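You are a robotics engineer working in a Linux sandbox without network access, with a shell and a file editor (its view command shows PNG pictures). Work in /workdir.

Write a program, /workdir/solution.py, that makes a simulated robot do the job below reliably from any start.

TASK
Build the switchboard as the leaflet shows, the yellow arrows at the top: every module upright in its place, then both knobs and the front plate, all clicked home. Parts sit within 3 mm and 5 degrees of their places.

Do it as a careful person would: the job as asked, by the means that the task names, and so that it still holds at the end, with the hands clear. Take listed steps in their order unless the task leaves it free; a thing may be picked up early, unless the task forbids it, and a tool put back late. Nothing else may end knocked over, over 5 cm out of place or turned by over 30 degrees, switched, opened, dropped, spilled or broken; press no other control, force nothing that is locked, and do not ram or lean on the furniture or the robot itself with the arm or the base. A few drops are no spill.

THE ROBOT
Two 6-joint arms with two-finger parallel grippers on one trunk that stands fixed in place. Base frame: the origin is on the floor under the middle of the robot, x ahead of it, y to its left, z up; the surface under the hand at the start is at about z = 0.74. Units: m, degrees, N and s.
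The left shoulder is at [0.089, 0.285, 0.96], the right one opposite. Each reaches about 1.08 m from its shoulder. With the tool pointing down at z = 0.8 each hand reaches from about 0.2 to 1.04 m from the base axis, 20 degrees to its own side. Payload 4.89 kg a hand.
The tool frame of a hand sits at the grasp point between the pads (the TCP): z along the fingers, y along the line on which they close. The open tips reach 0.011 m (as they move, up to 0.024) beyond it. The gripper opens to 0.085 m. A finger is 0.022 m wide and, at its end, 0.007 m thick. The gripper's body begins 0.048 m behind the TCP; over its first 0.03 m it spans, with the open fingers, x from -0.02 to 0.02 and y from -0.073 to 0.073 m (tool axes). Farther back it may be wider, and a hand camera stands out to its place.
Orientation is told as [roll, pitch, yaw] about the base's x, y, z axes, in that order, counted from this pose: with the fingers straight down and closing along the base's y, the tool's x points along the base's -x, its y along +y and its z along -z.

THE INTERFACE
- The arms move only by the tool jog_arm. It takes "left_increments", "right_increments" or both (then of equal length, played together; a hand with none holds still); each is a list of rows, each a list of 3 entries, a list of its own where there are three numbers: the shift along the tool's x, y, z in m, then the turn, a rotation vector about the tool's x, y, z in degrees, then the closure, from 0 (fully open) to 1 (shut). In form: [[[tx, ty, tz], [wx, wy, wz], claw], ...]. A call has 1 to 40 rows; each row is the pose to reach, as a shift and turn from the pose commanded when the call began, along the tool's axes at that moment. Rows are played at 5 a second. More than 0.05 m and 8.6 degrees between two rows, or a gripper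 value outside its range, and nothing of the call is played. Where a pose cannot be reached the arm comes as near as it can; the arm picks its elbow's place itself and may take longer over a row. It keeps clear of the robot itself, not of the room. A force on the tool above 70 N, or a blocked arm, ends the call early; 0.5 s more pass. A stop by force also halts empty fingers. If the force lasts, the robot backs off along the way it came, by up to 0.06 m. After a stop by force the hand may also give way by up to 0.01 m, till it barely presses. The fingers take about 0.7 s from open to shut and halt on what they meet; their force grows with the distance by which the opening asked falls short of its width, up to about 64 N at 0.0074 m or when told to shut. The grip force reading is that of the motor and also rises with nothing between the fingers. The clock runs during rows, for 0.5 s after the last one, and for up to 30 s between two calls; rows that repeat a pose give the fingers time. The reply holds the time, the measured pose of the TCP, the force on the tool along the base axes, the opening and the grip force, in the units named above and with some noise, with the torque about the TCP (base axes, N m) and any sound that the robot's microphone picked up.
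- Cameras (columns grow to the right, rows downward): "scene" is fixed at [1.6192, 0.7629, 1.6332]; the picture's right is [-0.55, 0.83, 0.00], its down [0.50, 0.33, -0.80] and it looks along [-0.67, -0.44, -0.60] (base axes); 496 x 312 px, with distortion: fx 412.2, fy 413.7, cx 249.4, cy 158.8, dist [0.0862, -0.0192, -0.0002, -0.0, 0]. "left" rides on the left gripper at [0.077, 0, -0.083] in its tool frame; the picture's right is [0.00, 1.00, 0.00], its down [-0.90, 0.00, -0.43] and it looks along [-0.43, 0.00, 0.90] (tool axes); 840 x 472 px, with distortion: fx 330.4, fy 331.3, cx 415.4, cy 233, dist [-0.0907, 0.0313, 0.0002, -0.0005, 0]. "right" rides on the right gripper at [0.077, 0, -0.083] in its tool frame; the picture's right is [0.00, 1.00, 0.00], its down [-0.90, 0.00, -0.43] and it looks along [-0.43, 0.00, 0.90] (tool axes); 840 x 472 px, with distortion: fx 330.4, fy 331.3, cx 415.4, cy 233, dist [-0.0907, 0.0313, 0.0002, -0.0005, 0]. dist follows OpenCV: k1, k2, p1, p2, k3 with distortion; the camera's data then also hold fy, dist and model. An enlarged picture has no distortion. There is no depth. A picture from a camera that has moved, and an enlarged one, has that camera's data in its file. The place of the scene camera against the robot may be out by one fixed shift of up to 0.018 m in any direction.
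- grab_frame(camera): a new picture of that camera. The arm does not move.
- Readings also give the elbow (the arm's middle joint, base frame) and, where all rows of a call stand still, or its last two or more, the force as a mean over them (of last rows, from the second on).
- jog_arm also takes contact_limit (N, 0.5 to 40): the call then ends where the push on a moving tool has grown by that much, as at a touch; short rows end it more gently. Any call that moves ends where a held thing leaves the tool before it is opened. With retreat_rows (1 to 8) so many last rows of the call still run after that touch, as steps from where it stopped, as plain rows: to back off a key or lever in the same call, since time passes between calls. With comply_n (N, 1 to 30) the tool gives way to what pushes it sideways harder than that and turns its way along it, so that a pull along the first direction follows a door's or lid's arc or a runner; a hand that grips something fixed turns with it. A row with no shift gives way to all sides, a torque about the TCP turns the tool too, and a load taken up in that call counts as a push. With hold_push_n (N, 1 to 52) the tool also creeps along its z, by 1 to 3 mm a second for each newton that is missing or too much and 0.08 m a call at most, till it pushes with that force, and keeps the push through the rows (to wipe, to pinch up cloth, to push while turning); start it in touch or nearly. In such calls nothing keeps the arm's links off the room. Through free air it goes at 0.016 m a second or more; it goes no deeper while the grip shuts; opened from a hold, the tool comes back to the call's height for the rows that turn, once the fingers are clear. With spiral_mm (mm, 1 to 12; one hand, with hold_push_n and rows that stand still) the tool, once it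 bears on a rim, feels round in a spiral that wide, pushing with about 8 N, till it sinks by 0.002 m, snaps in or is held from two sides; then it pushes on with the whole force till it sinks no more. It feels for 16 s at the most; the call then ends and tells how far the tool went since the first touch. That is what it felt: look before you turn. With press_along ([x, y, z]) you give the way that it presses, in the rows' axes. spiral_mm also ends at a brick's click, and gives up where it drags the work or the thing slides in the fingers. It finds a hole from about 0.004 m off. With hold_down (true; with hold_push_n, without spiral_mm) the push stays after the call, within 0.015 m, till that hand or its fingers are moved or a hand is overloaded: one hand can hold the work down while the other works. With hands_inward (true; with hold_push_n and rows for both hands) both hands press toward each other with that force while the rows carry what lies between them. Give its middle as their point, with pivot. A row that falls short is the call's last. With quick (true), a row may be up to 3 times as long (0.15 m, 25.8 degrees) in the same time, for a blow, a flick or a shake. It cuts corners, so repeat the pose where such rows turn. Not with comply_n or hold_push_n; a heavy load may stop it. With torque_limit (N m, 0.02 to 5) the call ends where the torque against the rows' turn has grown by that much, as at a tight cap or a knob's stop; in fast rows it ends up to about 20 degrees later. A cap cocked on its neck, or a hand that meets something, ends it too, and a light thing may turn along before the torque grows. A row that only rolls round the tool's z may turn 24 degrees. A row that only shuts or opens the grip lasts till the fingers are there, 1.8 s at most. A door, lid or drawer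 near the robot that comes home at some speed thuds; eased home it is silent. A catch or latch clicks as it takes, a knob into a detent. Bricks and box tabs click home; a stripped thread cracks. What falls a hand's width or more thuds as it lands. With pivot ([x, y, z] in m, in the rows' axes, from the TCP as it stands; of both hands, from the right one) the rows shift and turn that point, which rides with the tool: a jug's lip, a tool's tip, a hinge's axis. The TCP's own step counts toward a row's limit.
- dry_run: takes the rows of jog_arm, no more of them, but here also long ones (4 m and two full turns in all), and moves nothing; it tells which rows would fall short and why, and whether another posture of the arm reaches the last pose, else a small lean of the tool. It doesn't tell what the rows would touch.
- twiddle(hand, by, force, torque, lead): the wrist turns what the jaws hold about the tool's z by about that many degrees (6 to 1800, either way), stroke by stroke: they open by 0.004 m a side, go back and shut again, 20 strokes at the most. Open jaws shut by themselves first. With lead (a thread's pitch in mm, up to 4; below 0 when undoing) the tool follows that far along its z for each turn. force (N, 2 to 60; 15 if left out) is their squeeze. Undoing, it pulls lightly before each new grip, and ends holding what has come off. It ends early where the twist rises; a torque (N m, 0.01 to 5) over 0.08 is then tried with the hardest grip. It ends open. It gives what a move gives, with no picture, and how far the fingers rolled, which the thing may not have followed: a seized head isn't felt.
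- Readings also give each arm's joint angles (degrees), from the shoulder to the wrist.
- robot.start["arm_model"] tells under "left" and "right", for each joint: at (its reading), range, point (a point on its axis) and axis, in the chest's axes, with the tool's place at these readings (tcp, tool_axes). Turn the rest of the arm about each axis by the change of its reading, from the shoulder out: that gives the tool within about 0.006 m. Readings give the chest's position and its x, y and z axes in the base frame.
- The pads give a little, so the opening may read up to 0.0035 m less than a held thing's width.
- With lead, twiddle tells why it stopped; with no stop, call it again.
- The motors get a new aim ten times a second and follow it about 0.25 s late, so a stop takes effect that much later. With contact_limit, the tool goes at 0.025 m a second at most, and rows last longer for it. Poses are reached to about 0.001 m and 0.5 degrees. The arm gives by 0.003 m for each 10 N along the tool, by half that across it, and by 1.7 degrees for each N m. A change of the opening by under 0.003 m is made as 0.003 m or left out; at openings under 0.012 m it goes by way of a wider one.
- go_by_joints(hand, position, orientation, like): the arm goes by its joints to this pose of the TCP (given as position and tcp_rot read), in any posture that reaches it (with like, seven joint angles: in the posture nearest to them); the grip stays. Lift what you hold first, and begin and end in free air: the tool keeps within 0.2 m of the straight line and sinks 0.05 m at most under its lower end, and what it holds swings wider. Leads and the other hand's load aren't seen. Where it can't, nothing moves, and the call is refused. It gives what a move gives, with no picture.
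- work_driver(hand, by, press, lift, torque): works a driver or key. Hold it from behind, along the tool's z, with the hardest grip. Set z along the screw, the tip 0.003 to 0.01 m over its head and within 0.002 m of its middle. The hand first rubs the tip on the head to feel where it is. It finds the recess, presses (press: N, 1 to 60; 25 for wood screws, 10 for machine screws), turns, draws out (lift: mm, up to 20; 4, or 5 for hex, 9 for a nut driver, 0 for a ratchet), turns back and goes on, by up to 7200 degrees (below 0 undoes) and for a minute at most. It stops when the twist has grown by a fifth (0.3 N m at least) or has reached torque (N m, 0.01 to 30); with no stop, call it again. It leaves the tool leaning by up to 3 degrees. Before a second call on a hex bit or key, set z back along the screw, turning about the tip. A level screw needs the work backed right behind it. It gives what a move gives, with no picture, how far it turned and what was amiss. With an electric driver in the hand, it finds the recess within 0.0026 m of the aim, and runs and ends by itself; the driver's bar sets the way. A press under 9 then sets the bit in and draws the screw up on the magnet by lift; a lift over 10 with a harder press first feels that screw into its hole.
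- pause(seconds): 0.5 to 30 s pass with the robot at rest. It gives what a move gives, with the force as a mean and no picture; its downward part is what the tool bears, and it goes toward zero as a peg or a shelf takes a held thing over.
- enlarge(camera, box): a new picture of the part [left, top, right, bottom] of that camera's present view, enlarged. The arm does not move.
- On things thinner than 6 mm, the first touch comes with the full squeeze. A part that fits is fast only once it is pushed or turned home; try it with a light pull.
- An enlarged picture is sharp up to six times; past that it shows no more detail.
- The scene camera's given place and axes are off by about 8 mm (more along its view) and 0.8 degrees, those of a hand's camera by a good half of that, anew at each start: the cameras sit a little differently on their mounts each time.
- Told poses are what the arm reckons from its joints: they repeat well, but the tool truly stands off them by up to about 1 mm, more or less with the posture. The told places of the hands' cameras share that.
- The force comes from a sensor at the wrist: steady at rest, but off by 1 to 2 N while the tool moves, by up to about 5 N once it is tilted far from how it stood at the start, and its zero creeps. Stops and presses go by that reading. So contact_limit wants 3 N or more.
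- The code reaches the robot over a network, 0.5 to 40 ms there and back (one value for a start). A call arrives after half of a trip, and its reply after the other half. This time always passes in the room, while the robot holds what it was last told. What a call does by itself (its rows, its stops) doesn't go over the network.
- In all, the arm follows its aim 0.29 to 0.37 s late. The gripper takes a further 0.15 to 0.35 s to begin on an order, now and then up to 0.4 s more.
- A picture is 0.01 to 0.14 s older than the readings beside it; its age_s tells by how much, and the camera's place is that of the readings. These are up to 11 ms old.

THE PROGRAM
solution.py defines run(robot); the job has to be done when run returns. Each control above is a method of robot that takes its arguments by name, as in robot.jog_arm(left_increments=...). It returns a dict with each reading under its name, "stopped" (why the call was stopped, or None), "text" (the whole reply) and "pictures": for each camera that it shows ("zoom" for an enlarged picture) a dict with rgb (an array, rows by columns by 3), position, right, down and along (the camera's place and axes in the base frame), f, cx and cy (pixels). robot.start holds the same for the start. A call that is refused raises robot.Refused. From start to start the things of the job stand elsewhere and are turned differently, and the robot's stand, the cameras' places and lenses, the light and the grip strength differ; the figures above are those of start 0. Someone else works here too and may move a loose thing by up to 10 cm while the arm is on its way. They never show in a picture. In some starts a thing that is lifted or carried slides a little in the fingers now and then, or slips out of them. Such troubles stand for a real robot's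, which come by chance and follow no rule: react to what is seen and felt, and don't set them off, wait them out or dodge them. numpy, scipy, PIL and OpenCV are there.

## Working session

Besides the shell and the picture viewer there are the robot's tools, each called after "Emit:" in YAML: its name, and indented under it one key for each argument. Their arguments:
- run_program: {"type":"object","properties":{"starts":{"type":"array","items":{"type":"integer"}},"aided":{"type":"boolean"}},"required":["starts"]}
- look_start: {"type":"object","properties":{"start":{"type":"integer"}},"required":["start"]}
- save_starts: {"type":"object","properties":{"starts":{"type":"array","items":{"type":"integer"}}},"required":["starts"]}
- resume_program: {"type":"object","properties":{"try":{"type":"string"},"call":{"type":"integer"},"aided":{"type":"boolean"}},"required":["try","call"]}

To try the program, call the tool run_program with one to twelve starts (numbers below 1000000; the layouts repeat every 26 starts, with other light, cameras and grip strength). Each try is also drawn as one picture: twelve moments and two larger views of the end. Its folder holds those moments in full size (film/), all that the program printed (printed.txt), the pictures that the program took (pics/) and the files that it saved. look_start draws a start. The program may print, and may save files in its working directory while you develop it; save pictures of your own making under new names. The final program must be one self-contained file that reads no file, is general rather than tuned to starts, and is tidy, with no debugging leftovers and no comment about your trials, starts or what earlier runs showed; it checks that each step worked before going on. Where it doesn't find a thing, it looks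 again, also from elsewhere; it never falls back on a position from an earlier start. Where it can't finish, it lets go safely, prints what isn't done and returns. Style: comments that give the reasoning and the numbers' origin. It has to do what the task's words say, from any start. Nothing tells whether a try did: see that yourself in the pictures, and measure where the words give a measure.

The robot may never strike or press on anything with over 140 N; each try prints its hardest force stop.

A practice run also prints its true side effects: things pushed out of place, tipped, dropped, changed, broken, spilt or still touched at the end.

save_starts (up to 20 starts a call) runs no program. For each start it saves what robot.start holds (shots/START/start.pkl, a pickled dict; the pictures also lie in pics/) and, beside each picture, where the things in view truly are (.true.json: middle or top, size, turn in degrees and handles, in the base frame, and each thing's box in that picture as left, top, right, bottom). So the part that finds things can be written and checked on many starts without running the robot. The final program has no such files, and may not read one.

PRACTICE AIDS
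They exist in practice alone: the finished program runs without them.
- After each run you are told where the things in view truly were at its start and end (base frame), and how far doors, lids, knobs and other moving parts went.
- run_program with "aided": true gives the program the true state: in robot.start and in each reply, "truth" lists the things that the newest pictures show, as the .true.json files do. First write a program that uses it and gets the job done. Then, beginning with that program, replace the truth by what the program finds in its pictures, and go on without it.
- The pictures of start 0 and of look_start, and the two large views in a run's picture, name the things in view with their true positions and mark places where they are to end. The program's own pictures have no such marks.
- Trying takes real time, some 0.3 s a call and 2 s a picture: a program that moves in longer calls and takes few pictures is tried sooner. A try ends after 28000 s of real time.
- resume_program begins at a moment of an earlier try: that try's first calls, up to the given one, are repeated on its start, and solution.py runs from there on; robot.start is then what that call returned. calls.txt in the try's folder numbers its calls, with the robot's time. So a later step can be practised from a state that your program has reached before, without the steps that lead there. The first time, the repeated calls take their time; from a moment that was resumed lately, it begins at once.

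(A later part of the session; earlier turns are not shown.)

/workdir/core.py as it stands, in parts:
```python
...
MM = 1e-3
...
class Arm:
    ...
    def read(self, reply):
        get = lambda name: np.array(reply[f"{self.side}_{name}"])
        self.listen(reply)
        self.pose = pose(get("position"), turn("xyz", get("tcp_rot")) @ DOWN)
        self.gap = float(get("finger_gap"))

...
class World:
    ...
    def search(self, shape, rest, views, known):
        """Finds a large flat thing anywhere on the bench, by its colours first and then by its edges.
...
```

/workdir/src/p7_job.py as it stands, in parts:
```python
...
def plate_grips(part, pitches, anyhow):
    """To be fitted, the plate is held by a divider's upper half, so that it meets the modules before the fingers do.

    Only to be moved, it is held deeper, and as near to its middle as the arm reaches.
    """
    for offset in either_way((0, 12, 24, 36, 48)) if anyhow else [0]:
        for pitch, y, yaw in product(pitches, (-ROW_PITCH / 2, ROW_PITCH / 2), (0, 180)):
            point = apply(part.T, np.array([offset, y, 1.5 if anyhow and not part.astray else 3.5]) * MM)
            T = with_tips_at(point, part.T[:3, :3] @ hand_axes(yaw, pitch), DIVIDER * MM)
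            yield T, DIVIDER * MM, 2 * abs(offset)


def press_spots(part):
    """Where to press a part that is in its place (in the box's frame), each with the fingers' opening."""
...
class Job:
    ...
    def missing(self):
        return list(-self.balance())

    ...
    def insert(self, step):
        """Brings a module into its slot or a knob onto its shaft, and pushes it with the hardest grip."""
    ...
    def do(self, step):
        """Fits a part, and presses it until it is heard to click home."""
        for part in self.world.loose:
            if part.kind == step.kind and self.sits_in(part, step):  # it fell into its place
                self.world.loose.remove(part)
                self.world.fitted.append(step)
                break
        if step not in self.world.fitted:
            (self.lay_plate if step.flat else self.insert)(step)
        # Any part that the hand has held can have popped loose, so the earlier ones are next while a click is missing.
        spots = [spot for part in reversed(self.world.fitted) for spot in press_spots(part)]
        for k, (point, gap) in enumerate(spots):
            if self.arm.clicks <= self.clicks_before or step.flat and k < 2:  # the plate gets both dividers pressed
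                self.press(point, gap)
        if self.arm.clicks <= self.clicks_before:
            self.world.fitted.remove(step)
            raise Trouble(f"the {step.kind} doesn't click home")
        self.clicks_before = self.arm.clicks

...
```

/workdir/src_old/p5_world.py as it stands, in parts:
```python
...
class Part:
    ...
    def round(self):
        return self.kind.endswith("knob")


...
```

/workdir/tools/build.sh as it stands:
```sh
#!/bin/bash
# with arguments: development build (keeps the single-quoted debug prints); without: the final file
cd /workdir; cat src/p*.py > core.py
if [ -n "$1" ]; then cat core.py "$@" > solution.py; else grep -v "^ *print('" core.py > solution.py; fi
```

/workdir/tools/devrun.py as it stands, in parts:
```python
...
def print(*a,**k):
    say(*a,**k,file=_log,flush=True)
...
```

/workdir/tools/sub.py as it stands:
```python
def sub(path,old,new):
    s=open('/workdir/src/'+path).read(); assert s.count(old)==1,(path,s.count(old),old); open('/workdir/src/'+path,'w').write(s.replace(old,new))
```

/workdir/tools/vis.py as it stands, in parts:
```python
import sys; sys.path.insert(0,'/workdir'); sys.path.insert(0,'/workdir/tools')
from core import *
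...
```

```bash
cd /workdir; python3 - <<'EOF'
import glob,re
rows=[]
for f in sorted(glob.glob('runs/02[013]*/log.txt')+glob.glob('runs/018*/log.txt')):
    L=open(f).read().splitlines()
    bench=[float(l.split()[-1]) for l in L if l.startswith('cal')]
    for i,l in enumerate(L):
        if l.startswith('took front plate'):
            m=re.search(r'\[([^\]]*)\] \[([^\]]*)\] F \[([^\]]*)\] \[[^\]]*\] (\S+) (\S+)',L[i-1])
            p=eval(m[1]); r=eval(m[2])
            if abs(r[1])>2 or p[2]>0.78: continue
            nxt=L[i+1:i+14]
            end=next((k for k,x in enumerate(nxt) if x.startswith(('put','proud','Trouble'))),len(nxt)-1)
            slip=[x for x in nxt[:end+1] if x.startswith('Trouble')]
            if slip and 'TEST' in slip[0]: continue
            held=[x for x in nxt[:end+1] if x.startswith('held')]
            m2=re.search(r'F \[([^\]]*)\] \[([^\]]*)\] (\S+) (\S+)',L[i+1])
            rows.append((p[2],f.split('/')[1][4:],round(bench[-1],4),r[0],m[4],m[5],'F',m[3],'| lifted F',m2[1],'T',m2[2],m2[3],slip[0][19:27] if slip else re.sub(r'\s+',' ',held[0][22:])[:60]))
for r in sorted(rows): print(*r)
EOF
```

```text
0.7668 start42 0.7394 -0.2 0.0195 51.8 F 1.4, -0.6, -0.7 | lifted F 1.4, 0.0, -2.5 T -0.06, 0.21, -0.02 0.0195 [ 0.6309 -0.1753 0.0418] [-0.0319 0.0091 -0.0618]
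0.7669 start36 0.7386 0.2 0.0197 49.7 F 0.2, 0.2, -0.3 | lifted F -0.4, 0.2, -2.2 T -0.05, -0.05, 0.03 0.0197 [ 0.4052 0.0116 -0.0711] [ 0.0244 -0.0439 0.211 ]
0.7671 start31 0.7392 -0.2 0.0196 54.4 F -0.2, -0.6, 0.7 | lifted F 0.1, -1.2, -1.1 T 0.2, 0.01, -0.01 0.0196 [ 0.1274 0.2401 -0.1153] [-0.209 -0.027 -0.0266]
0.7672 start44 0.7395 -0.1 0.0195 56.4 F 0.2, -0.9, 0.2 | lifted F 0.3, -0.3, -1.6 T 0.07, 0.04, -0.03 0.0195 [-0.1918 -0.3382 -0.0954] [ 0.1336 -0.0645 0.1988]
0.7673 start120 0.7401 0.3 0.0195 56.9 F 0.2, -0.2, 0.3 | lifted F 0.6, 0.4, -2.9 T -0.09, 0.07, 0.01 0.0195  0.3048 0.3708 -0.1684] [-0.2077 0.2268 0.1531]
0.7675 start41 0.7397 0.0 0.0201 52.8 F -0.1, -0.3, -0.1 | lifted F 0.2, -0.2, -1.6 T 0.03, -0.02, -0.02 0.0201 [-0.026 -0.0943 0.2006] [0.1517 0.0717 0.1617]
0.7676 start32 0.7399 0.0 0.0197 62.2 F 0.3, 0.5, 0.6 | lifted F 0.7, 0.2, -1.1 T -0.06, 0.09, -0.03 0.0197  row 2 (
0.7676 start35 0.7396 -0.1 0.0195 58.8 F 1.0, -0.4, 0.6 | lifted F 0.6, 0.0, -1.7 T 0.05, 0.09, 0.01 0.0195 [ 0.1718 -0.1623 -0.1542] [ 0.0236 -0.1497 0.1146]
0.7676 start47 0.7392 -0.2 0.0196 49.1 F -0.2, -0.4, 0.5 | lifted F -0.5, -0.6, -0.8 T 0.13, -0.04, 0.0 0.0196 [-0.1779 0.1974 0.0122] [ 0.2151 -0.2387 0.2106]
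0.7677 start19 0.74 -0.1 0.0196 52.9 F 0.1, 0.6, 0.3 | lifted F 0.0, 0.7, -1.3 T -0.06, 0.01, 0.0 0.0196 [-0.4176 -0.3289 -0.243 ] [-0.0284 -0.0125 -0.1832]
0.7678 start116 0.7392 0.0 0.0196 44.7 F -0.1, 0.5, 0.8 | lifted F -0.1, 0.5, -1.1 T -0.09, -0.04, -0.01 0.0196 [-0.2346 0.1444 0.1981] [-0.1286 0.1181 0.0117]
0.7678 start117 0.7396 0.0 0.0196 48.2 F 0.1, 0.0, 0.5 | lifted F -0.4, 0.2, -2.7 T -0.06, -0.05, -0.01 0.0196  row 11 
0.7678 start25 0.7399 -0.2 0.0195 58.0 F 0.6, 0.9, 0.1 | lifted F 0.1, 0.3, -1.8 T -0.04, 0.01, 0.0 0.0195  row 12 
0.7678 start34 0.7397 0.4 0.0196 55.8 F 0.4, 1.2, -0.2 | lifted F -0.1, 1.0, -1.5 T -0.15, -0.02, -0.04 0.0196 [-0.1492 0.1571 -0.3013] [-0.0624 0.0657 -0.0576]
0.7679 start40 0.7398 0.0 0.02 55.5 F -1.4, 0.3, 3.2 | lifted F 0.1, 0.5, -1.2 T -0.09, 0.04, -0.03 0.02 [ 0.5807 -0.261 0.1569] [ 0.1092 -0.1153 0.212 ]
0.7679 start43 0.74 0.1 0.0196 48.8 F 2.1, -1.4, -0.2 | lifted F 1.5, -0.8, -1.4 T 0.12, 0.21, 0.0 0.0196 [-1.0229 -0.5455 -0.0778] [ 0.0804 0.2069 -0.1733]
0.7679 start49 0.7405 0.1 0.0194 49.8 F 0.4, 0.6, 0.3 | lifted F 0.0, 0.5, -1.2 T -0.04, 0.0, -0.02 0.0194 [-0.2184 0.1755 -0.2938] [-0.1391 -0.1515 -0.0279]
0.7679 start50 0.7397 0.0 0.0196 49.3 F -0.4, 1.0, -0.2 | lifted F -0.2, 0.1, -1.7 T -0.05, -0.06, -0.01 0.0196 [ 0.1766 -0.5878 -0.0144] [0.2009 0.077 0.1467]
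0.768 start117 0.7396 0.1 0.0196 47.5 F 0.3, 0.1, 0.3 | lifted F -0.7, 0.9, -2.4 T -0.11, -0.06, 0.0 0.0196  row 16 
0.768 start29 0.7395 0.2 0.0195 59.9 F -0.3, 0.3, -0.6 | lifted F -0.2, 0.3, -2.1 T -0.08, 0.03, 0.01 0.0195 [0.859 0.0014 0.0249] [ 0.0376 0.0243 -0.1026]
0.768 start37 0.7397 0.2 0.0199 49.7 F -1.3, -0.6, 0.4 | lifted F 0.2, -0.3, -1.9 T 0.02, 0.0, -0.01 0.0199 [ 0.9683 -0.3526 0.1112] [ 0.1815 -0.0116 -0.2258]
0.7681 start119 0.7397 0.0 0.0197 57.3 F -0.4, -0.1, -0.5 | lifted F 0.3, -0.1, -2.2 T -0.07, 0.05, -0.03 0.0197 [-0.5471 0.1433 -0.135 ] [-0.0847 0.1444 0.039 ]
0.7682 start118 0.7405 0.1 0.0197 53.8 F -1.1, 0.2, 0.6 | lifted F 0.0, -0.5, -1.1 T 0.01, -0.03, -0.03 0.0197 [ 1.3255 0.0969 -0.0875] [-0.0194 -0.2007 0.4063]
0.7682 start121 0.7405 0.0 0.0195 56.9 F 0.1, 0.1, 0.4 | lifted F 0.7, -0.2, -2.4 T 0.04, 0.07, 0.01 0.0195 [-0.2692 0.057 -0.5903] [ 0.0236 0.337 -0.0154]
0.7682 start22 0.7403 -0.2 0.0197 74.7 F 0.3, 0.5, 0.9 | lifted F 0.5, -0.3, -1.5 T -0.03, 0.06, -0.01 0.0197 [-0.6304 -0.4425 -0.307 ] [ 0.1027 -0.0436 -0.4266]
0.7682 start26 0.7402 -0.2 0.0195 63.6 F 1.0, -0.3, -0.2 | lifted F 0.2, -0.6, -1.8 T 0.04, -0.01, -0.04 0.0195 [ 0.7763 0.068 -0.0572] [-0.1312 -0.0482 -0.1872]
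0.7682 start48 0.7408 0.3 0.02 47.6 F 0.1, -0.3, 1.1 | lifted F 0.6, -0.7, -1.2 T 0.14, 0.1, -0.01 0.02 [-0.85 -0.3545 -0.2192] [ 0.0677 0.1022 -0.1928]
0.7682 start51 0.7401 0.0 0.0196 50.8 F 0.0, -0.2, 1.1 | lifted F 0.1, -0.3, -2.2 T 0.0, 0.02, -0.02 0.0196 [-0.6114 0.0512 -0.3654] [ 0.0078 -0.218 0.1124]
0.7683 start120 0.7401 0.0 0.0195 56.5 F 0.7, 0.5, -0.4 | lifted F 1.3, 0.1, -1.9 T -0.01, 0.17, 0.0 0.0  row 2 (
0.7683 start24 0.7401 -0.3 0.0195 53.5 F 0.0, -0.9, -0.4 | lifted F -0.4, -0.5, -2.1 T 0.11, -0.03, -0.05 0.0195 [-0.5081 -0.1056 0.3557] [ 0.0229 0.1451 -0.1546]
0.7683 start33 0.741 -0.3 0.0196 58.8 F -1.4, 0.1, 0.7 | lifted F -1.1, 0.0, -0.8 T -0.01, -0.21, -0.02 0.0196 [ 0.7815 -0.1221 0.0462] [ 0.1898 -0.0766 0.065 ]
0.7684 start120 0.7401 0.3 0.0195 56.8 F -0.6, 0.0, 1.6 | lifted F 0.6, 0.4, -2.4 T -0.05, 0.09, 0.0 0.0  row 2 (
0.7684 start20 0.7397 -0.2 0.0197 59.8 F -0.6, 0.2, -0.1 | lifted F -0.5, -0.7, -1.2 T 0.06, -0.08, 0.0 0.0197 [0.7157 0.1515 0.7647] [0.1453 0.2904 0.0255]
0.7684 start28 0.7404 0.0 0.0198 49.1 F -0.5, 0.5, -0.2 | lifted F -0.6, 0.6, -2.0 T -0.14, -0.13, -0.02 0.0198 -0.1152 -0.2792 -0.0566] [ 0.1372 -0.1054 -0.1394]
0.7686 start46 0.74 0.3 0.0196 54.0 F -0.1, -1.4, 1.5 | lifted F 0.9, -0.7, -1.3 T 0.06, 0.13, 0.03 0.0196 [ 1.0718 -0.2388 0.1748] [ 0.1405 -0.0987 0.1077]
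0.7688 start23 0.7405 0.0 0.0196 57.1 F -1.9, -0.5, 3.3 | lifted F -0.7, -0.3, -1.6 T 0.02, -0.1, -0.02 0.0196 [ 0.4367 0.209 -0.2367] [-0.1098 -0.0625 0.1197]
0.7688 start48 0.7408 -0.2 0.0195 47.8 F 0.5, -0.2, 2.9 | lifted F 0.7, -0.4, 0.0 T 0.04, 0.12, -0.02 0.0  row 2 (
0.7689 start27 0.7408 -0.2 0.0202 67.1 F 0.4, 0.6, 0.7 | lifted F 0.2, -0.3, -1.2 T 0.08, 0.0, -0.01 0.0202 [-0.2258 0.1109 -0.6348] [-0.1359 -0.0293 0.2661]
```

```bash
cd /workdir; cat > /tmp/e7.py <<'EOF'
import sys; sys.path.insert(0,'/workdir/tools')
from sub import sub
sub('p7_job.py','''    """To be fitted, the plate is held by a divider's upper half, so that it meets the modules before the fingers do.

    Only to be moved, it is held deeper, and as near to its middle as the arm reaches.
    """
''','''    """The plate is held by a divider; only to be moved, as near to its middle as the arm reaches.

    The pads need 4 mm of its 8, and the arm may stop 1.5 mm high. To be fitted it is held no deeper than that, as
    the fingertips will meet the modules' rockers; fallen, it is held higher still, as it may lie on them.
    """
    height = 3.5 if part.astray else 1.5 if anyhow else 2.4  # of the fingertips over its underside
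''')
sub('p7_job.py','np.array([offset, y, 1.5 if anyhow and not part.astray else 3.5]) * MM','np.array([offset, y, height]) * MM')
sub('p7_job.py','''        # Any part that the hand has held can have popped loose, so the earlier ones are next while a click is missing.
        spots = [spot for part in reversed(self.world.fitted) for spot in press_spots(part)]
''','''        # While a click is missing it is pressed, twice if need be; then the earlier parts, as one may have popped loose.
        spots = [spot for part in [step, *reversed(self.world.fitted)] for spot in press_spots(part)]
''')
EOF
python3 /tmp/e7.py; tools/build.sh tools/devrun.py; python3 -c "import solution"; grep -h -B1 "^plate lies" runs/023*/log.txt >/dev/null; python3 - <<'EOF'
import glob
for f in sorted(glob.glob('/workdir/runs/023*/log.txt')):
    L=open(f).read().splitlines()
    i=[k for k,l in enumerate(L) if l.startswith('plate lies')][-1]
    print(f.split('/')[-2],[l for l in L[:i] if l.startswith('proud')][-1][:11],L[i][:75])
EOF
```

```text
023_start116 proud 10.07 plate lies [1.167  1.0819 0.6063 0.6915] [-0.0395 -0.0786] 0.83878787878787
023_start117 proud 6.980 plate lies [0.9407 1.073  1.7959 1.6637] [-0.0921 -0.1525] 0.91763191763191
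023_start118 proud 10.18 plate lies [1.2653 0.8898 0.5507 0.9262] [0.3701 0.5262] 0.8872870249017037
023_start119 proud 9.850 plate lies [1.1508 0.304  0.3256 1.1724] [-0.1977 -0.1717] 0.90700344431687
023_start120 proud 10.37 plate lies [0.0437 0.3036 1.5137 1.2538] [-0.326  0.25 ] 0.8659058487874465
023_start121 proud 9.804 plate lies [1.3513 0.7316 0.6139 1.2336] [0.3661 0.1202] 0.8589263420724095
023_start46 proud 9.114 plate lies [0.873  1.1789 0.3473 0.0414] [-0.9038  0.6613] 0.82164821648216
023_start47 proud 10.08 plate lies [0.7083 1.1444 1.0369 0.6008] [ 0.032  -0.1635] 0.89679715302491
023_start48 proud 10.57 plate lies [1.6109 1.0351 1.6204 2.1962] [-0.1269 -0.4295] 0.83726415094339
023_start49 proud 10.63 plate lies [0.9873 0.5916 1.1625 1.5582] [ 0.223  -0.3004] 0.88004613610149
023_start50 proud 10.19 plate lies [0.7483 0.7889 1.8666 1.8259] [-0.7249 -0.6324] 0.78170731707317
023_start51 proud 10.18 plate lies [1.6444 1.3777 0.741  1.0076] [-0.1348  0.0748] 0.81880733944954
```

Emit:
run_program:
  starts: [52,53,54,55,56,57,58,59,60,61,62,63]

```text
start 52: the program ran to its end; ended at 719 s after 392 calls; force stops 0; side effects: none; picture: runs/025_start52/film.png
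truly, at the start (base frame, m): switchboard box middle [0.863, 0.237, 0.763], turned 179.0 degrees; two-way switch middle [0.575, 0.314, 0.758], turned 167.0 degrees; light switch middle [0.716, 0.324, 0.758], turned -165.0 degrees; light switch middle [0.559, 0.22, 0.758], turned -151.0 degrees; light switch middle [0.778, 0.05, 0.758], turned 171.0 degrees; bell push middle [0.31, 0.224, 0.751], turned -45.0 degrees; two-way switch middle [0.495, 0.216, 0.751], turned 34.0 degrees; fan regulator middle [0.677, 0.163, 0.762], turned -84.0 degrees; light switch middle [0.609, 0.008, 0.758], turned -178.0 degrees; light switch middle [0.523, 0.313, 0.758], turned 155.0 degrees; light dimmer middle [0.514, -0.011, 0.762], turned 109.0 degrees; five-pin insert middle [0.645, 0.233, 0.756], turned -92.0 degrees; power switch middle [0.428, 0.243, 0.758], turned -179.0 degrees; phone charger insert middle [0.701, -0.058, 0.75], turned -97.0 degrees; five-pin insert middle [0.371, 0.146, 0.756], turned 64.0 degrees; white fan knob middle [1.024, 0.296, 0.748], turned -63.0 degrees
truly, at the end (base frame, m): switchboard box middle [0.872, 0.236, 0.763], turned 180.0 degrees; two-way switch middle [0.928, 0.17, 0.783], turned 180.0 degrees; light switch middle [0.861, 0.236, 0.783], turned 180.0 degrees; light switch middle [0.86, 0.17, 0.783], turned 180.0 degrees; light switch middle [0.883, 0.17, 0.783], turned 180.0 degrees; bell push middle [0.838, 0.17, 0.783], turned 180.0 degrees; two-way switch middle [0.815, 0.17, 0.783], turned 180.0 degrees; fan regulator middle [0.917, 0.236, 0.787], turned 180.0 degrees; light switch middle [0.883, 0.236, 0.783], turned 180.0 degrees; light switch middle [0.905, 0.17, 0.783], turned 180.0 degrees; light dimmer middle [0.827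, 0.236, 0.787], turned 180.0 degrees; five-pin insert middle [0.827, 0.302, 0.781], turned 180.0 degrees; power switch middle [0.883, 0.302, 0.783], turned 180.0 degrees; phone charger insert middle [0.861, 0.302, 0.781], turned 180.0 degrees; five-pin insert middle [0.917, 0.302, 0.781], turned 180.0 degrees; white fan knob middle [0.917, 0.236, 0.805], turned -68.0 degrees

start 53: the program ran to its end; ended at 740 s after 405 calls; force stops 0; side effects: none; picture: runs/025_start53/film.png
truly, at the start (base frame, m): switchboard box middle [0.86, 0.078, 0.763], turned -170.0 degrees; two-way switch middle [0.561, 0.28, 0.758], turned 142.0 degrees; light switch middle [0.69, 0.298, 0.751], turned 177.0 degrees; light switch middle [0.504, 0.184, 0.758], turned 169.0 degrees; light switch middle [0.667, 0.105, 0.758], turned 139.0 degrees; bell push middle [0.545, -0.056, 0.751], turned -29.0 degrees; two-way switch middle [0.386, 0.136, 0.751], turned 30.0 degrees; fan regulator middle [0.373, 0.284, 0.762], turned 138.0 degrees; light switch middle [0.547, 0.037, 0.751], turned 92.0 degrees; light switch middle [0.489, 0.307, 0.758], turned -158.0 degrees; light dimmer middle [0.618, -0.027, 0.762], turned -84.0 degrees; five-pin insert middle [0.568, 0.126, 0.756], turned 154.0 degrees; power switch middle [0.452, 0.193, 0.758], turned 168.0 degrees; phone charger insert middle [0.691, 0.179, 0.75], turned 47.0 degrees; five-pin insert middle [0.843, 0.277, 0.756], turned -81.0 degrees; white fan knob middle [0.902, 0.252, 0.748], turned -173.0 degrees
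truly, at the end (base frame, m): switchboard box middle [0.83, 0.093, 0.763], turned -170.0 degrees; two-way switch middle [0.897, 0.038, 0.783], turned -170.0 degrees; light switch middle [0.841, 0.095, 0.783], turned -170.0 degrees; light switch middle [0.83, 0.026, 0.783], turned -170.0 degrees; light switch middle [0.852, 0.03, 0.783], turned -170.0 degrees; bell push middle [0.808, 0.022, 0.783], turned -170.0 degrees; two-way switch middle [0.786, 0.018, 0.783], turned -170.0 degrees; fan regulator middle [0.874, 0.101, 0.787], turned -170.0 degrees; light switch middle [0.818, 0.091, 0.783], turned -170.0 degrees; light switch middle [0.874, 0.034, 0.783], turned -170.0 degrees; light dimmer middle [0.785, 0.085, 0.787], turned -170.0 degrees; five-pin insert middle [0.862, 0.166, 0.781], turned -170.0 degrees; power switch middle [0.829, 0.16, 0.783], turned -170.0 degrees; phone charger insert middle [0.807, 0.156, 0.781], turned -170.0 degrees; five-pin insert middle [0.774, 0.15, 0.781], turned -170.0 degrees; white fan knob middle [0.874, 0.101, 0.806], turned -164.0 degrees

start 54: the program ran to its end; ended at 745 s after 419 calls; force stops 0; side effects: none; picture: runs/025_start54/film.png
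truly, at the start (base frame, m): switchboard box middle [0.804, 0.195, 0.763], turned -177.0 degrees; two-way switch middle [0.575, 0.171, 0.758], turned -156.0 degrees; light switch middle [0.666, 0.331, 0.758], turned -173.0 degrees; light switch middle [0.524, -0.005, 0.758], turned 166.0 degrees; light switch middle [0.638, 0.137, 0.751], turned -33.0 degrees; bell push middle [0.464, 0.042, 0.751], turned -3.0 degrees; two-way switch middle [0.4, 0.133, 0.758], turned 177.0 degrees; fan regulator middle [0.732, 0.011, 0.762], turned 80.0 degrees; light switch middle [0.586, -0.034, 0.758], turned 171.0 degrees; light switch middle [0.496, 0.3, 0.758], turned 149.0 degrees; light dimmer middle [0.423, 0.283, 0.762], turned 122.0 degrees; five-pin insert middle [0.587, 0.309, 0.756], turned -130.0 degrees; power switch middle [0.446, 0.211, 0.758], turned 146.0 degrees; phone charger insert middle [0.819, -0.01, 0.75], turned 50.0 degrees; five-pin insert middle [0.344, 0.234, 0.756], turned -146.0 degrees; white fan knob middle [0.978, 0.279, 0.748], turned 144.0 degrees
truly, at the end (base frame, m): switchboard box middle [0.814, 0.194, 0.763], turned -176.0 degrees; two-way switch middle [0.762, 0.124, 0.783], turned -177.0 degrees; light switch middle [0.825, 0.195, 0.783], turned -176.0 degrees; light switch middle [0.829, 0.129, 0.783], turned -176.0 degrees; light switch middle [0.803, 0.193, 0.783], turned -176.0 degrees; bell push middle [0.784, 0.126, 0.783], turned -176.0 degrees; two-way switch middle [0.874, 0.131, 0.783], turned -176.0 degrees; fan regulator middle [0.859, 0.197, 0.787], turned -177.0 degrees; light switch middle [0.807, 0.127, 0.783], turned -176.0 degrees; light switch middle [0.852, 0.13, 0.783], turned -176.0 degrees; light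 dimmer middle [0.769, 0.191, 0.787], turned -176.0 degrees; five-pin insert middle [0.765, 0.257, 0.781], turned -176.0 degrees; power switch middle [0.821, 0.26, 0.783], turned -176.0 degrees; phone charger insert middle [0.799, 0.259, 0.781], turned -176.0 degrees; five-pin insert middle [0.855, 0.263, 0.781], turned -176.0 degrees; white fan knob middle [0.859, 0.197, 0.806], turned 150.0 degrees

start 55: the program ran to its end; ended at 724 s after 399 calls; force stops 0; side effects: none; picture: runs/025_start55/film.png
truly, at the start (base frame, m): switchboard box middle [0.805, 0.212, 0.763], turned 179.0 degrees; two-way switch middle [0.649, 0.194, 0.758], turned -153.0 degrees; light switch middle [0.675, 0.284, 0.758], turned 160.0 degrees; light switch middle [0.479, 0.069, 0.758], turned -164.0 degrees; light switch middle [0.78, -0.038, 0.758], turned 167.0 degrees; bell push middle [0.407, 0.047, 0.751], turned 41.0 degrees; two-way switch middle [0.386, 0.169, 0.751], turned -44.0 degrees; fan regulator middle [0.605, 0.294, 0.762], turned -129.0 degrees; light switch middle [0.579, 0.16, 0.758], turned 152.0 degrees; light switch middle [0.524, 0.334, 0.758], turned -168.0 degrees; light dimmer middle [0.756, 0.039, 0.762], turned 65.0 degrees; five-pin insert middle [0.438, 0.315, 0.756], turned -73.0 degrees; power switch middle [0.477, 0.222, 0.758], turned 147.0 degrees; phone charger insert middle [0.849, 0.052, 0.75], turned -18.0 degrees; five-pin insert middle [0.546, -0.032, 0.756], turned -79.0 degrees; white fan knob middle [0.959, 0.225, 0.748], turned -82.0 degrees
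truly, at the end (base frame, m): switchboard box middle [0.817, 0.211, 0.763], turned 179.0 degrees; two-way switch middle [0.872, 0.145, 0.783], turned 179.0 degrees; light switch middle [0.804, 0.146, 0.783], turned 179.0 degrees; light switch middle [0.805, 0.212, 0.783], turned 179.0 degrees; light switch middle [0.849, 0.145, 0.783], turned 179.0 degrees; bell push middle [0.782, 0.146, 0.783], turned 179.0 degrees; two-way switch middle [0.759, 0.146, 0.783], turned 179.0 degrees; fan regulator middle [0.862, 0.211, 0.787], turned 179.0 degrees; light switch middle [0.828, 0.211, 0.783], turned 179.0 degrees; light switch middle [0.827, 0.145, 0.783], turned 179.0 degrees; light dimmer middle [0.772, 0.212, 0.787], turned 179.0 degrees; five-pin insert middle [0.773, 0.278, 0.781], turned 179.0 degrees; power switch middle [0.829, 0.277, 0.783], turned 179.0 degrees; phone charger insert middle [0.806, 0.278, 0.781], turned 179.0 degrees; five-pin insert middle [0.863, 0.277, 0.781], turned 179.0 degrees; white fan knob middle [0.862, 0.211, 0.806], turned -79.0 degrees

start 56: the program ran to its end; ended at 687 s after 389 calls; force stops 0; side effects: none; picture: runs/025_start56/film.png
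truly, at the start (base frame, m): switchboard box middle [0.82, 0.233, 0.763], turned -178.0 degrees; two-way switch middle [0.657, 0.2, 0.758], turned 151.0 degrees; light switch middle [0.685, 0.344, 0.758], turned -171.0 degrees; light switch middle [0.512, 0.158, 0.751], turned -52.0 degrees; light switch middle [0.683, 0.067, 0.758], turned -169.0 degrees; bell push middle [0.395, 0.045, 0.751], turned -61.0 degrees; two-way switch middle [0.562, 0.245, 0.751], turned -94.0 degrees; fan regulator middle [0.82, 0.05, 0.762], turned -179.0 degrees; light switch middle [0.585, 0.051, 0.758], turned -161.0 degrees; light switch middle [0.49, 0.23, 0.758], turned 146.0 degrees; light dimmer middle [0.438, 0.343, 0.762], turned -168.0 degrees; five-pin insert middle [0.293, 0.308, 0.756], turned -96.0 degrees; power switch middle [0.44, 0.268, 0.758], turned 175.0 degrees; phone charger insert middle [0.58, 0.183, 0.75], turned -171.0 degrees; five-pin insert middle [0.584, 0.335, 0.756], turned 77.0 degrees; white fan knob middle [0.928, 0.391, 0.748], turned -163.0 degrees
truly, at the end (base frame, m): switchboard box middle [0.824, 0.232, 0.763], turned -178.0 degrees; two-way switch middle [0.882, 0.169, 0.783], turned -178.0 degrees; light switch middle [0.815, 0.166, 0.783], turned -178.0 degrees; light switch middle [0.812, 0.232, 0.783], turned -178.0 degrees; light switch middle [0.837, 0.167, 0.783], turned -178.0 degrees; bell push middle [0.793, 0.165, 0.783], turned -178.0 degrees; two-way switch middle [0.77, 0.164, 0.783], turned -178.0 degrees; fan regulator middle [0.869, 0.234, 0.787], turned -178.0 degrees; light switch middle [0.86, 0.168, 0.783], turned -178.0 degrees; light switch middle [0.835, 0.233, 0.783], turned -178.0 degrees; light dimmer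 middle [0.779, 0.23, 0.787], turned -178.0 degrees; five-pin insert middle [0.776, 0.296, 0.781], turned -178.0 degrees; power switch middle [0.832, 0.299, 0.783], turned -177.0 degrees; phone charger insert middle [0.81, 0.298, 0.781], turned -178.0 degrees; five-pin insert middle [0.866, 0.3, 0.781], turned -178.0 degrees; white fan knob middle [0.869, 0.234, 0.806], turned -161.0 degrees

start 57: the program ran to its end; ended at 749 s after 437 calls; force stops 0; side effects: none; picture: runs/025_start57/film.png
truly, at the start (base frame, m): switchboard box middle [0.819, 0.32, 0.763], turned -136.0 degrees; two-way switch middle [0.679, 0.166, 0.758], turned -142.0 degrees; light switch middle [0.678, 0.273, 0.751], turned 33.0 degrees; light switch middle [0.687, 0.005, 0.751], turned -117.0 degrees; light switch middle [0.756, 0.17, 0.758], turned -128.0 degrees; bell push middle [0.556, 0.049, 0.751], turned -161.0 degrees; two-way switch middle [0.601, -0.025, 0.758], turned -126.0 degrees; fan regulator middle [0.538, 0.266, 0.762], turned -56.0 degrees; light switch middle [0.727, 0.065, 0.758], turned -154.0 degrees; light switch middle [0.514, 0.184, 0.758], turned -129.0 degrees; light dimmer middle [0.809, -0.008, 0.762], turned 50.0 degrees; five-pin insert middle [0.723, 0.472, 0.756], turned -134.0 degrees; power switch middle [0.596, 0.154, 0.758], turned -154.0 degrees; phone charger insert middle [0.889, 0.44, 0.75], turned -153.0 degrees; five-pin insert middle [0.463, 0.154, 0.756], turned -131.0 degrees; white fan knob middle [0.863, 0.55, 0.748], turned -155.0 degrees
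truly, at the end (base frame, m): switchboard box middle [0.829, 0.322, 0.763], turned -136.0 degrees; two-way switch middle [0.916, 0.314, 0.783], turned -136.0 degrees; light switch middle [0.837, 0.33, 0.783], turned -136.0 degrees; light switch middle [0.821, 0.314, 0.783], turned -136.0 degrees; light switch middle [0.867, 0.267, 0.783], turned -136.0 degrees; bell push middle [0.851, 0.251, 0.783], turned -136.0 degrees; two-way switch middle [0.835, 0.235, 0.783], turned -136.0 degrees; fan regulator middle [0.861, 0.353, 0.787], turned -136.0 degrees; light switch middle [0.899, 0.298, 0.783], turned -136.0 degrees; light switch middle [0.883, 0.282, 0.783], turned -136.0 degrees; light dimmer middle [0.797, 0.29, 0.787], turned -136.0 degrees; five-pin insert middle [0.751, 0.338, 0.781], turned -136.0 degrees; power switch middle [0.791, 0.377, 0.783], turned -136.0 degrees; phone charger insert middle [0.775, 0.361, 0.781], turned -136.0 degrees; five-pin insert middle [0.815, 0.401, 0.781], turned -136.0 degrees; white fan knob middle [0.861, 0.353, 0.806], turned -137.0 degrees

start 58: the program ran to its end; ended at 754 s after 422 calls; force stops 0; side effects: none; picture: runs/025_start58/film.png
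truly, at the start (base frame, m): switchboard box middle [0.819, 0.084, 0.763], turned -171.0 degrees; two-way switch middle [0.562, 0.214, 0.758], turned -159.0 degrees; light switch middle [0.715, 0.325, 0.758], turned -175.0 degrees; light switch middle [0.533, 0.085, 0.758], turned -162.0 degrees; light switch middle [0.637, 0.023, 0.758], turned 172.0 degrees; bell push middle [0.628, 0.214, 0.751], turned 45.0 degrees; two-way switch middle [0.456, 0.056, 0.751], turned 56.0 degrees; fan regulator middle [0.743, 0.253, 0.762], turned -98.0 degrees; light switch middle [0.661, -0.057, 0.758], turned -175.0 degrees; light switch middle [0.559, 0.312, 0.751], turned -139.0 degrees; light dimmer middle [0.431, 0.277, 0.762], turned -104.0 degrees; five-pin insert middle [0.646, 0.122, 0.756], turned 10.0 degrees; power switch middle [0.471, 0.197, 0.758], turned 162.0 degrees; phone charger insert middle [0.487, 0.338, 0.75], turned -89.0 degrees; five-pin insert middle [0.343, 0.16, 0.756], turned -154.0 degrees; white fan knob middle [0.969, 0.323, 0.748], turned 42.0 degrees
truly, at the end (base frame, m): switchboard box middle [0.83, 0.082, 0.763], turned -171.0 degrees; two-way switch middle [0.896, 0.026, 0.783], turned -171.0 degrees; light switch middle [0.829, 0.015, 0.783], turned -171.0 degrees; light switch middle [0.873, 0.022, 0.783], turned -171.0 degrees; light switch middle [0.851, 0.018, 0.783], turned -171.0 degrees; bell push middle [0.807, 0.011, 0.783], turned -171.0 degrees; two-way switch middle [0.785, 0.008, 0.783], turned -171.0 degrees; fan regulator middle [0.874, 0.089, 0.787], turned -171.0 degrees; light switch middle [0.841, 0.084, 0.783], turned -171.0 degrees; light switch middle [0.819, 0.08, 0.783], turned -171.0 degrees; light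 dimmer middle [0.785, 0.075, 0.787], turned -171.0 degrees; five-pin insert middle [0.775, 0.14, 0.781], turned -171.0 degrees; power switch middle [0.83, 0.149, 0.783], turned -171.0 degrees; phone charger insert middle [0.808, 0.145, 0.781], turned -171.0 degrees; five-pin insert middle [0.864, 0.154, 0.781], turned -171.0 degrees; white fan knob middle [0.874, 0.089, 0.806], turned 49.0 degrees

start 59: the program ran to its end; ended at 718 s after 401 calls; force stops 0; side effects: none; picture: runs/025_start59/film.png
truly, at the start (base frame, m): switchboard box middle [0.804, 0.046, 0.763], turned 178.0 degrees; two-way switch middle [0.647, 0.118, 0.758], turned -162.0 degrees; light switch middle [0.595, 0.198, 0.758], turned -172.0 degrees; light switch middle [0.528, 0.106, 0.751], turned 22.0 degrees; light switch middle [0.65, 0.006, 0.758], turned 163.0 degrees; bell push middle [0.346, 0.286, 0.751], turned 138.0 degrees; two-way switch middle [0.444, 0.256, 0.758], turned 163.0 degrees; fan regulator middle [0.456, -0.091, 0.762], turned 135.0 degrees; light switch middle [0.603, -0.003, 0.758], turned 174.0 degrees; light switch middle [0.525, 0.301, 0.758], turned -159.0 degrees; light dimmer middle [0.843, 0.246, 0.762], turned 55.0 degrees; five-pin insert middle [0.764, 0.208, 0.756], turned -70.0 degrees; power switch middle [0.499, 0.207, 0.758], turned -167.0 degrees; phone charger insert middle [0.524, 0.015, 0.75], turned 33.0 degrees; five-pin insert middle [0.758, 0.317, 0.756], turned 88.0 degrees; white fan knob middle [0.92, 0.3, 0.748], turned -142.0 degrees
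truly, at the end (base frame, m): switchboard box middle [0.811, 0.044, 0.763], turned 179.0 degrees; two-way switch middle [0.754, -0.02, 0.783], turned 179.0 degrees; light switch middle [0.822, 0.044, 0.783], turned 179.0 degrees; light switch middle [0.8, 0.045, 0.783], turned 179.0 degrees; light switch middle [0.843, -0.022, 0.783], turned 179.0 degrees; bell push middle [0.776, -0.021, 0.783], turned 179.0 degrees; two-way switch middle [0.866, -0.023, 0.783], turned 179.0 degrees; fan regulator middle [0.856, 0.043, 0.787], turned 179.0 degrees; light switch middle [0.798, -0.021, 0.783], turned 179.0 degrees; light switch middle [0.821, -0.022, 0.783], turned 179.0 degrees; light dimmer middle [0.766, 0.045, 0.787], turned 179.0 degrees; five-pin insert middle [0.858, 0.109, 0.781], turned 179.0 degrees; power switch middle [0.824, 0.11, 0.783], turned 179.0 degrees; phone charger insert middle [0.801, 0.111, 0.781], turned 179.0 degrees; five-pin insert middle [0.768, 0.111, 0.781], turned 179.0 degrees; white fan knob middle [0.856, 0.043, 0.806], turned -145.0 degrees

start 60: the program ran to its end; ended at 772 s after 414 calls; force stops 0; side effects: none; picture: runs/025_start60/film.png
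truly, at the start (base frame, m): switchboard box middle [0.84, 0.177, 0.763], turned -175.0 degrees; two-way switch middle [0.525, 0.269, 0.751], turned -6.0 degrees; light switch middle [0.585, 0.288, 0.758], turned 166.0 degrees; light switch middle [0.523, 0.139, 0.758], turned 170.0 degrees; light switch middle [0.695, 0.071, 0.751], turned -129.0 degrees; bell push middle [0.31, 0.232, 0.751], turned -28.0 degrees; two-way switch middle [0.406, 0.089, 0.758], turned 174.0 degrees; fan regulator middle [0.405, 0.331, 0.762], turned -115.0 degrees; light switch middle [0.575, 0.191, 0.758], turned 170.0 degrees; light switch middle [0.531, 0.351, 0.758], turned 175.0 degrees; light dimmer middle [0.765, 0.356, 0.762], turned 45.0 degrees; five-pin insert middle [0.603, 0.381, 0.756], turned -58.0 degrees; power switch middle [0.418, 0.259, 0.758], turned 154.0 degrees; phone charger insert middle [0.653, 0.188, 0.75], turned -125.0 degrees; five-pin insert middle [0.577, -0.03, 0.756], turned -152.0 degrees; white fan knob middle [0.998, 0.377, 0.748], turned 165.0 degrees
truly, at the end (base frame, m): switchboard box middle [0.844, 0.176, 0.763], turned -175.0 degrees; two-way switch middle [0.794, 0.106, 0.783], turned -175.0 degrees; light switch middle [0.855, 0.177, 0.783], turned -175.0 degrees; light switch middle [0.861, 0.111, 0.783], turned -175.0 degrees; light switch middle [0.833, 0.175, 0.783], turned -175.0 degrees; bell push middle [0.816, 0.107, 0.783], turned -175.0 degrees; two-way switch middle [0.906, 0.115, 0.783], turned -175.0 degrees; fan regulator middle [0.889, 0.18, 0.787], turned -175.0 degrees; light switch middle [0.884, 0.113, 0.783], turned -175.0 degrees; light switch middle [0.839, 0.109, 0.783], turned -175.0 degrees; light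 dimmer middle [0.799, 0.172, 0.787], turned -175.0 degrees; five-pin insert middle [0.794, 0.238, 0.781], turned -175.0 degrees; power switch middle [0.85, 0.243, 0.783], turned -175.0 degrees; phone charger insert middle [0.827, 0.241, 0.781], turned -175.0 degrees; five-pin insert middle [0.883, 0.246, 0.781], turned -175.0 degrees; white fan knob middle [0.889, 0.18, 0.806], turned 174.0 degrees

start 61: the program ran to its end; ended at 830 s after 468 calls; force stops 0; side effects: none; picture: runs/025_start61/film.png
truly, at the start (base frame, m): switchboard box middle [0.843, 0.249, 0.763], turned -179.0 degrees; two-way switch middle [0.573, 0.193, 0.758], turned 163.0 degrees; light switch middle [0.668, 0.346, 0.751], turned 151.0 degrees; light switch middle [0.521, 0.25, 0.758], turned 159.0 degrees; light switch middle [0.681, 0.102, 0.751], turned -5.0 degrees; bell push middle [0.358, 0.371, 0.751], turned -57.0 degrees; two-way switch middle [0.445, 0.294, 0.758], turned -146.0 degrees; fan regulator middle [0.591, 0.355, 0.762], turned 26.0 degrees; light switch middle [0.542, 0.087, 0.758], turned 177.0 degrees; light switch middle [0.521, 0.38, 0.758], turned -176.0 degrees; light dimmer middle [0.686, 0.022, 0.762], turned -107.0 degrees; five-pin insert middle [0.541, 0.006, 0.756], turned -46.0 degrees; power switch middle [0.462, 0.362, 0.758], turned 175.0 degrees; phone charger insert middle [0.769, 0.089, 0.75], turned -104.0 degrees; five-pin insert middle [0.662, 0.21, 0.756], turned -100.0 degrees; white fan knob middle [1.001, 0.354, 0.748], turned 8.0 degrees
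truly, at the end (base frame, m): switchboard box middle [0.849, 0.25, 0.763], turned -179.0 degrees; two-way switch middle [0.907, 0.185, 0.783], turned -179.0 degrees; light switch middle [0.838, 0.25, 0.783], turned -179.0 degrees; light switch middle [0.884, 0.185, 0.783], turned -179.0 degrees; light switch middle [0.86, 0.25, 0.783], turned -179.0 degrees; bell push middle [0.817, 0.183, 0.783], turned -179.0 degrees; two-way switch middle [0.794, 0.183, 0.783], turned -179.0 degrees; fan regulator middle [0.894, 0.251, 0.787], turned -179.0 degrees; light switch middle [0.862, 0.184, 0.783], turned -179.0 degrees; light switch middle [0.839, 0.184, 0.783], turned -179.0 degrees; light dimmer middle [0.804, 0.249, 0.787], turned -179.0 degrees; five-pin insert middle [0.803, 0.315, 0.781], turned -179.0 degrees; power switch middle [0.859, 0.316, 0.783], turned -179.0 degrees; phone charger insert middle [0.837, 0.316, 0.781], turned -179.0 degrees; five-pin insert middle [0.893, 0.317, 0.781], turned -179.0 degrees; white fan knob middle [0.894, 0.251, 0.806], turned 7.0 degrees

start 62: the program ran to its end; ended at 737 s after 391 calls; force stops 0; side effects: none; picture: runs/025_start62/film.png
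truly, at the start (base frame, m): switchboard box middle [0.857, 0.153, 0.763], turned 96.0 degrees; two-way switch middle [0.652, 0.205, 0.758], turned -166.0 degrees; light switch middle [0.654, 0.315, 0.758], turned -168.0 degrees; light switch middle [0.481, 0.037, 0.758], turned -149.0 degrees; light switch middle [0.578, 0.143, 0.758], turned 144.0 degrees; bell push middle [0.775, 0.319, 0.751], turned 79.0 degrees; two-way switch middle [0.406, 0.153, 0.758], turned 163.0 degrees; fan regulator middle [0.697, 0.138, 0.762], turned -165.0 degrees; light switch middle [0.627, 0.064, 0.751], turned -32.0 degrees; light switch middle [0.593, 0.318, 0.751], turned -162.0 degrees; light dimmer middle [0.53, 0.23, 0.762], turned -20.0 degrees; five-pin insert middle [0.402, 0.3, 0.756], turned 115.0 degrees; power switch middle [0.45, 0.228, 0.758], turned -177.0 degrees; phone charger insert middle [0.848, 0.304, 0.75], turned 149.0 degrees; five-pin insert middle [0.305, 0.143, 0.756], turned 2.0 degrees; white fan knob middle [1.034, 0.296, 0.748], turned -164.0 degrees
truly, at the end (base frame, m): switchboard box middle [0.832, 0.164, 0.763], turned 95.0 degrees; two-way switch middle [0.761, 0.214, 0.783], turned 95.0 degrees; light switch middle [0.766, 0.169, 0.783], turned 95.0 degrees; light switch middle [0.768, 0.147, 0.783], turned 96.0 degrees; light switch middle [0.77, 0.124, 0.783], turned 95.0 degrees; bell push middle [0.764, 0.191, 0.783], turned 96.0 degrees; two-way switch middle [0.772, 0.102, 0.783], turned 95.0 degrees; fan regulator middle [0.837, 0.119, 0.787], turned 95.0 degrees; light switch middle [0.831, 0.175, 0.783], turned 96.0 degrees; light switch middle [0.833, 0.153, 0.783], turned 95.0 degrees; light dimmer middle [0.828,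 0.209, 0.787], turned 95.0 degrees; five-pin insert middle [0.902, 0.126, 0.781], turned 95.0 degrees; power switch middle [0.899, 0.159, 0.783], turned 95.0 degrees; phone charger insert middle [0.897, 0.182, 0.781], turned 95.0 degrees; five-pin insert middle [0.894, 0.215, 0.781], turned 95.0 degrees; white fan knob middle [0.837, 0.119, 0.806], turned -161.0 degrees

start 63: the program ran to its end; ended at 747 s after 407 calls; force stops 0; side effects: none; picture: runs/025_start63/film.png
truly, at the start (base frame, m): switchboard box middle [0.847, 0.334, 0.763], turned -49.0 degrees; two-way switch middle [0.668, 0.129, 0.758], turned -126.0 degrees; light switch middle [0.706, 0.412, 0.758], turned -125.0 degrees; light switch middle [0.631, 0.046, 0.758], turned -148.0 degrees; light switch middle [0.791, 0.155, 0.751], turned -68.0 degrees; bell push middle [0.749, -0.034, 0.751], turned 76.0 degrees; two-way switch middle [0.566, 0.175, 0.758], turned -135.0 degrees; fan regulator middle [0.459, 0.046, 0.762], turned -41.0 degrees; light switch middle [0.718, 0.185, 0.758], turned -134.0 degrees; light switch middle [0.589, 0.315, 0.758], turned -158.0 degrees; light dimmer middle [0.607, -0.057, 0.762], turned 104.0 degrees; five-pin insert middle [0.399, 0.164, 0.756], turned -178.0 degrees; power switch middle [0.485, 0.119, 0.758], turned -165.0 degrees; phone charger insert middle [0.719, 0.041, 0.75], turned 29.0 degrees; five-pin insert middle [0.639, 0.377, 0.756], turned 48.0 degrees; white fan knob middle [0.851, 0.565, 0.748], turned -133.0 degrees
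truly, at the end (base frame, m): switchboard box middle [0.854, 0.336, 0.763], turned -50.0 degrees; two-way switch middle [0.941, 0.336, 0.783], turned -50.0 degrees; light switch middle [0.883, 0.405, 0.783], turned -49.0 degrees; light switch middle [0.847, 0.345, 0.783], turned -50.0 degrees; light switch middle [0.862, 0.328, 0.783], turned -50.0 degrees; bell push middle [0.927, 0.353, 0.783], turned -50.0 degrees; two-way switch middle [0.868, 0.422, 0.783], turned -50.0 degrees; fan regulator middle [0.825, 0.37, 0.787], turned -49.0 degrees; light switch middle [0.897, 0.387, 0.783], turned -50.0 degrees; light switch middle [0.912, 0.37, 0.783], turned -50.0 degrees; light dimmer middle [0.884, 0.302, 0.787], turned -50.0 degrees; five-pin insert middle [0.775, 0.328, 0.781], turned -50.0 degrees; power switch middle [0.797, 0.302, 0.783], turned -50.0 degrees; phone charger insert middle [0.811, 0.285, 0.781], turned -50.0 degrees; five-pin insert middle [0.833, 0.259, 0.781], turned -49.0 degrees; white fan knob middle [0.825, 0.37, 0.806], turned -122.0 degrees
```

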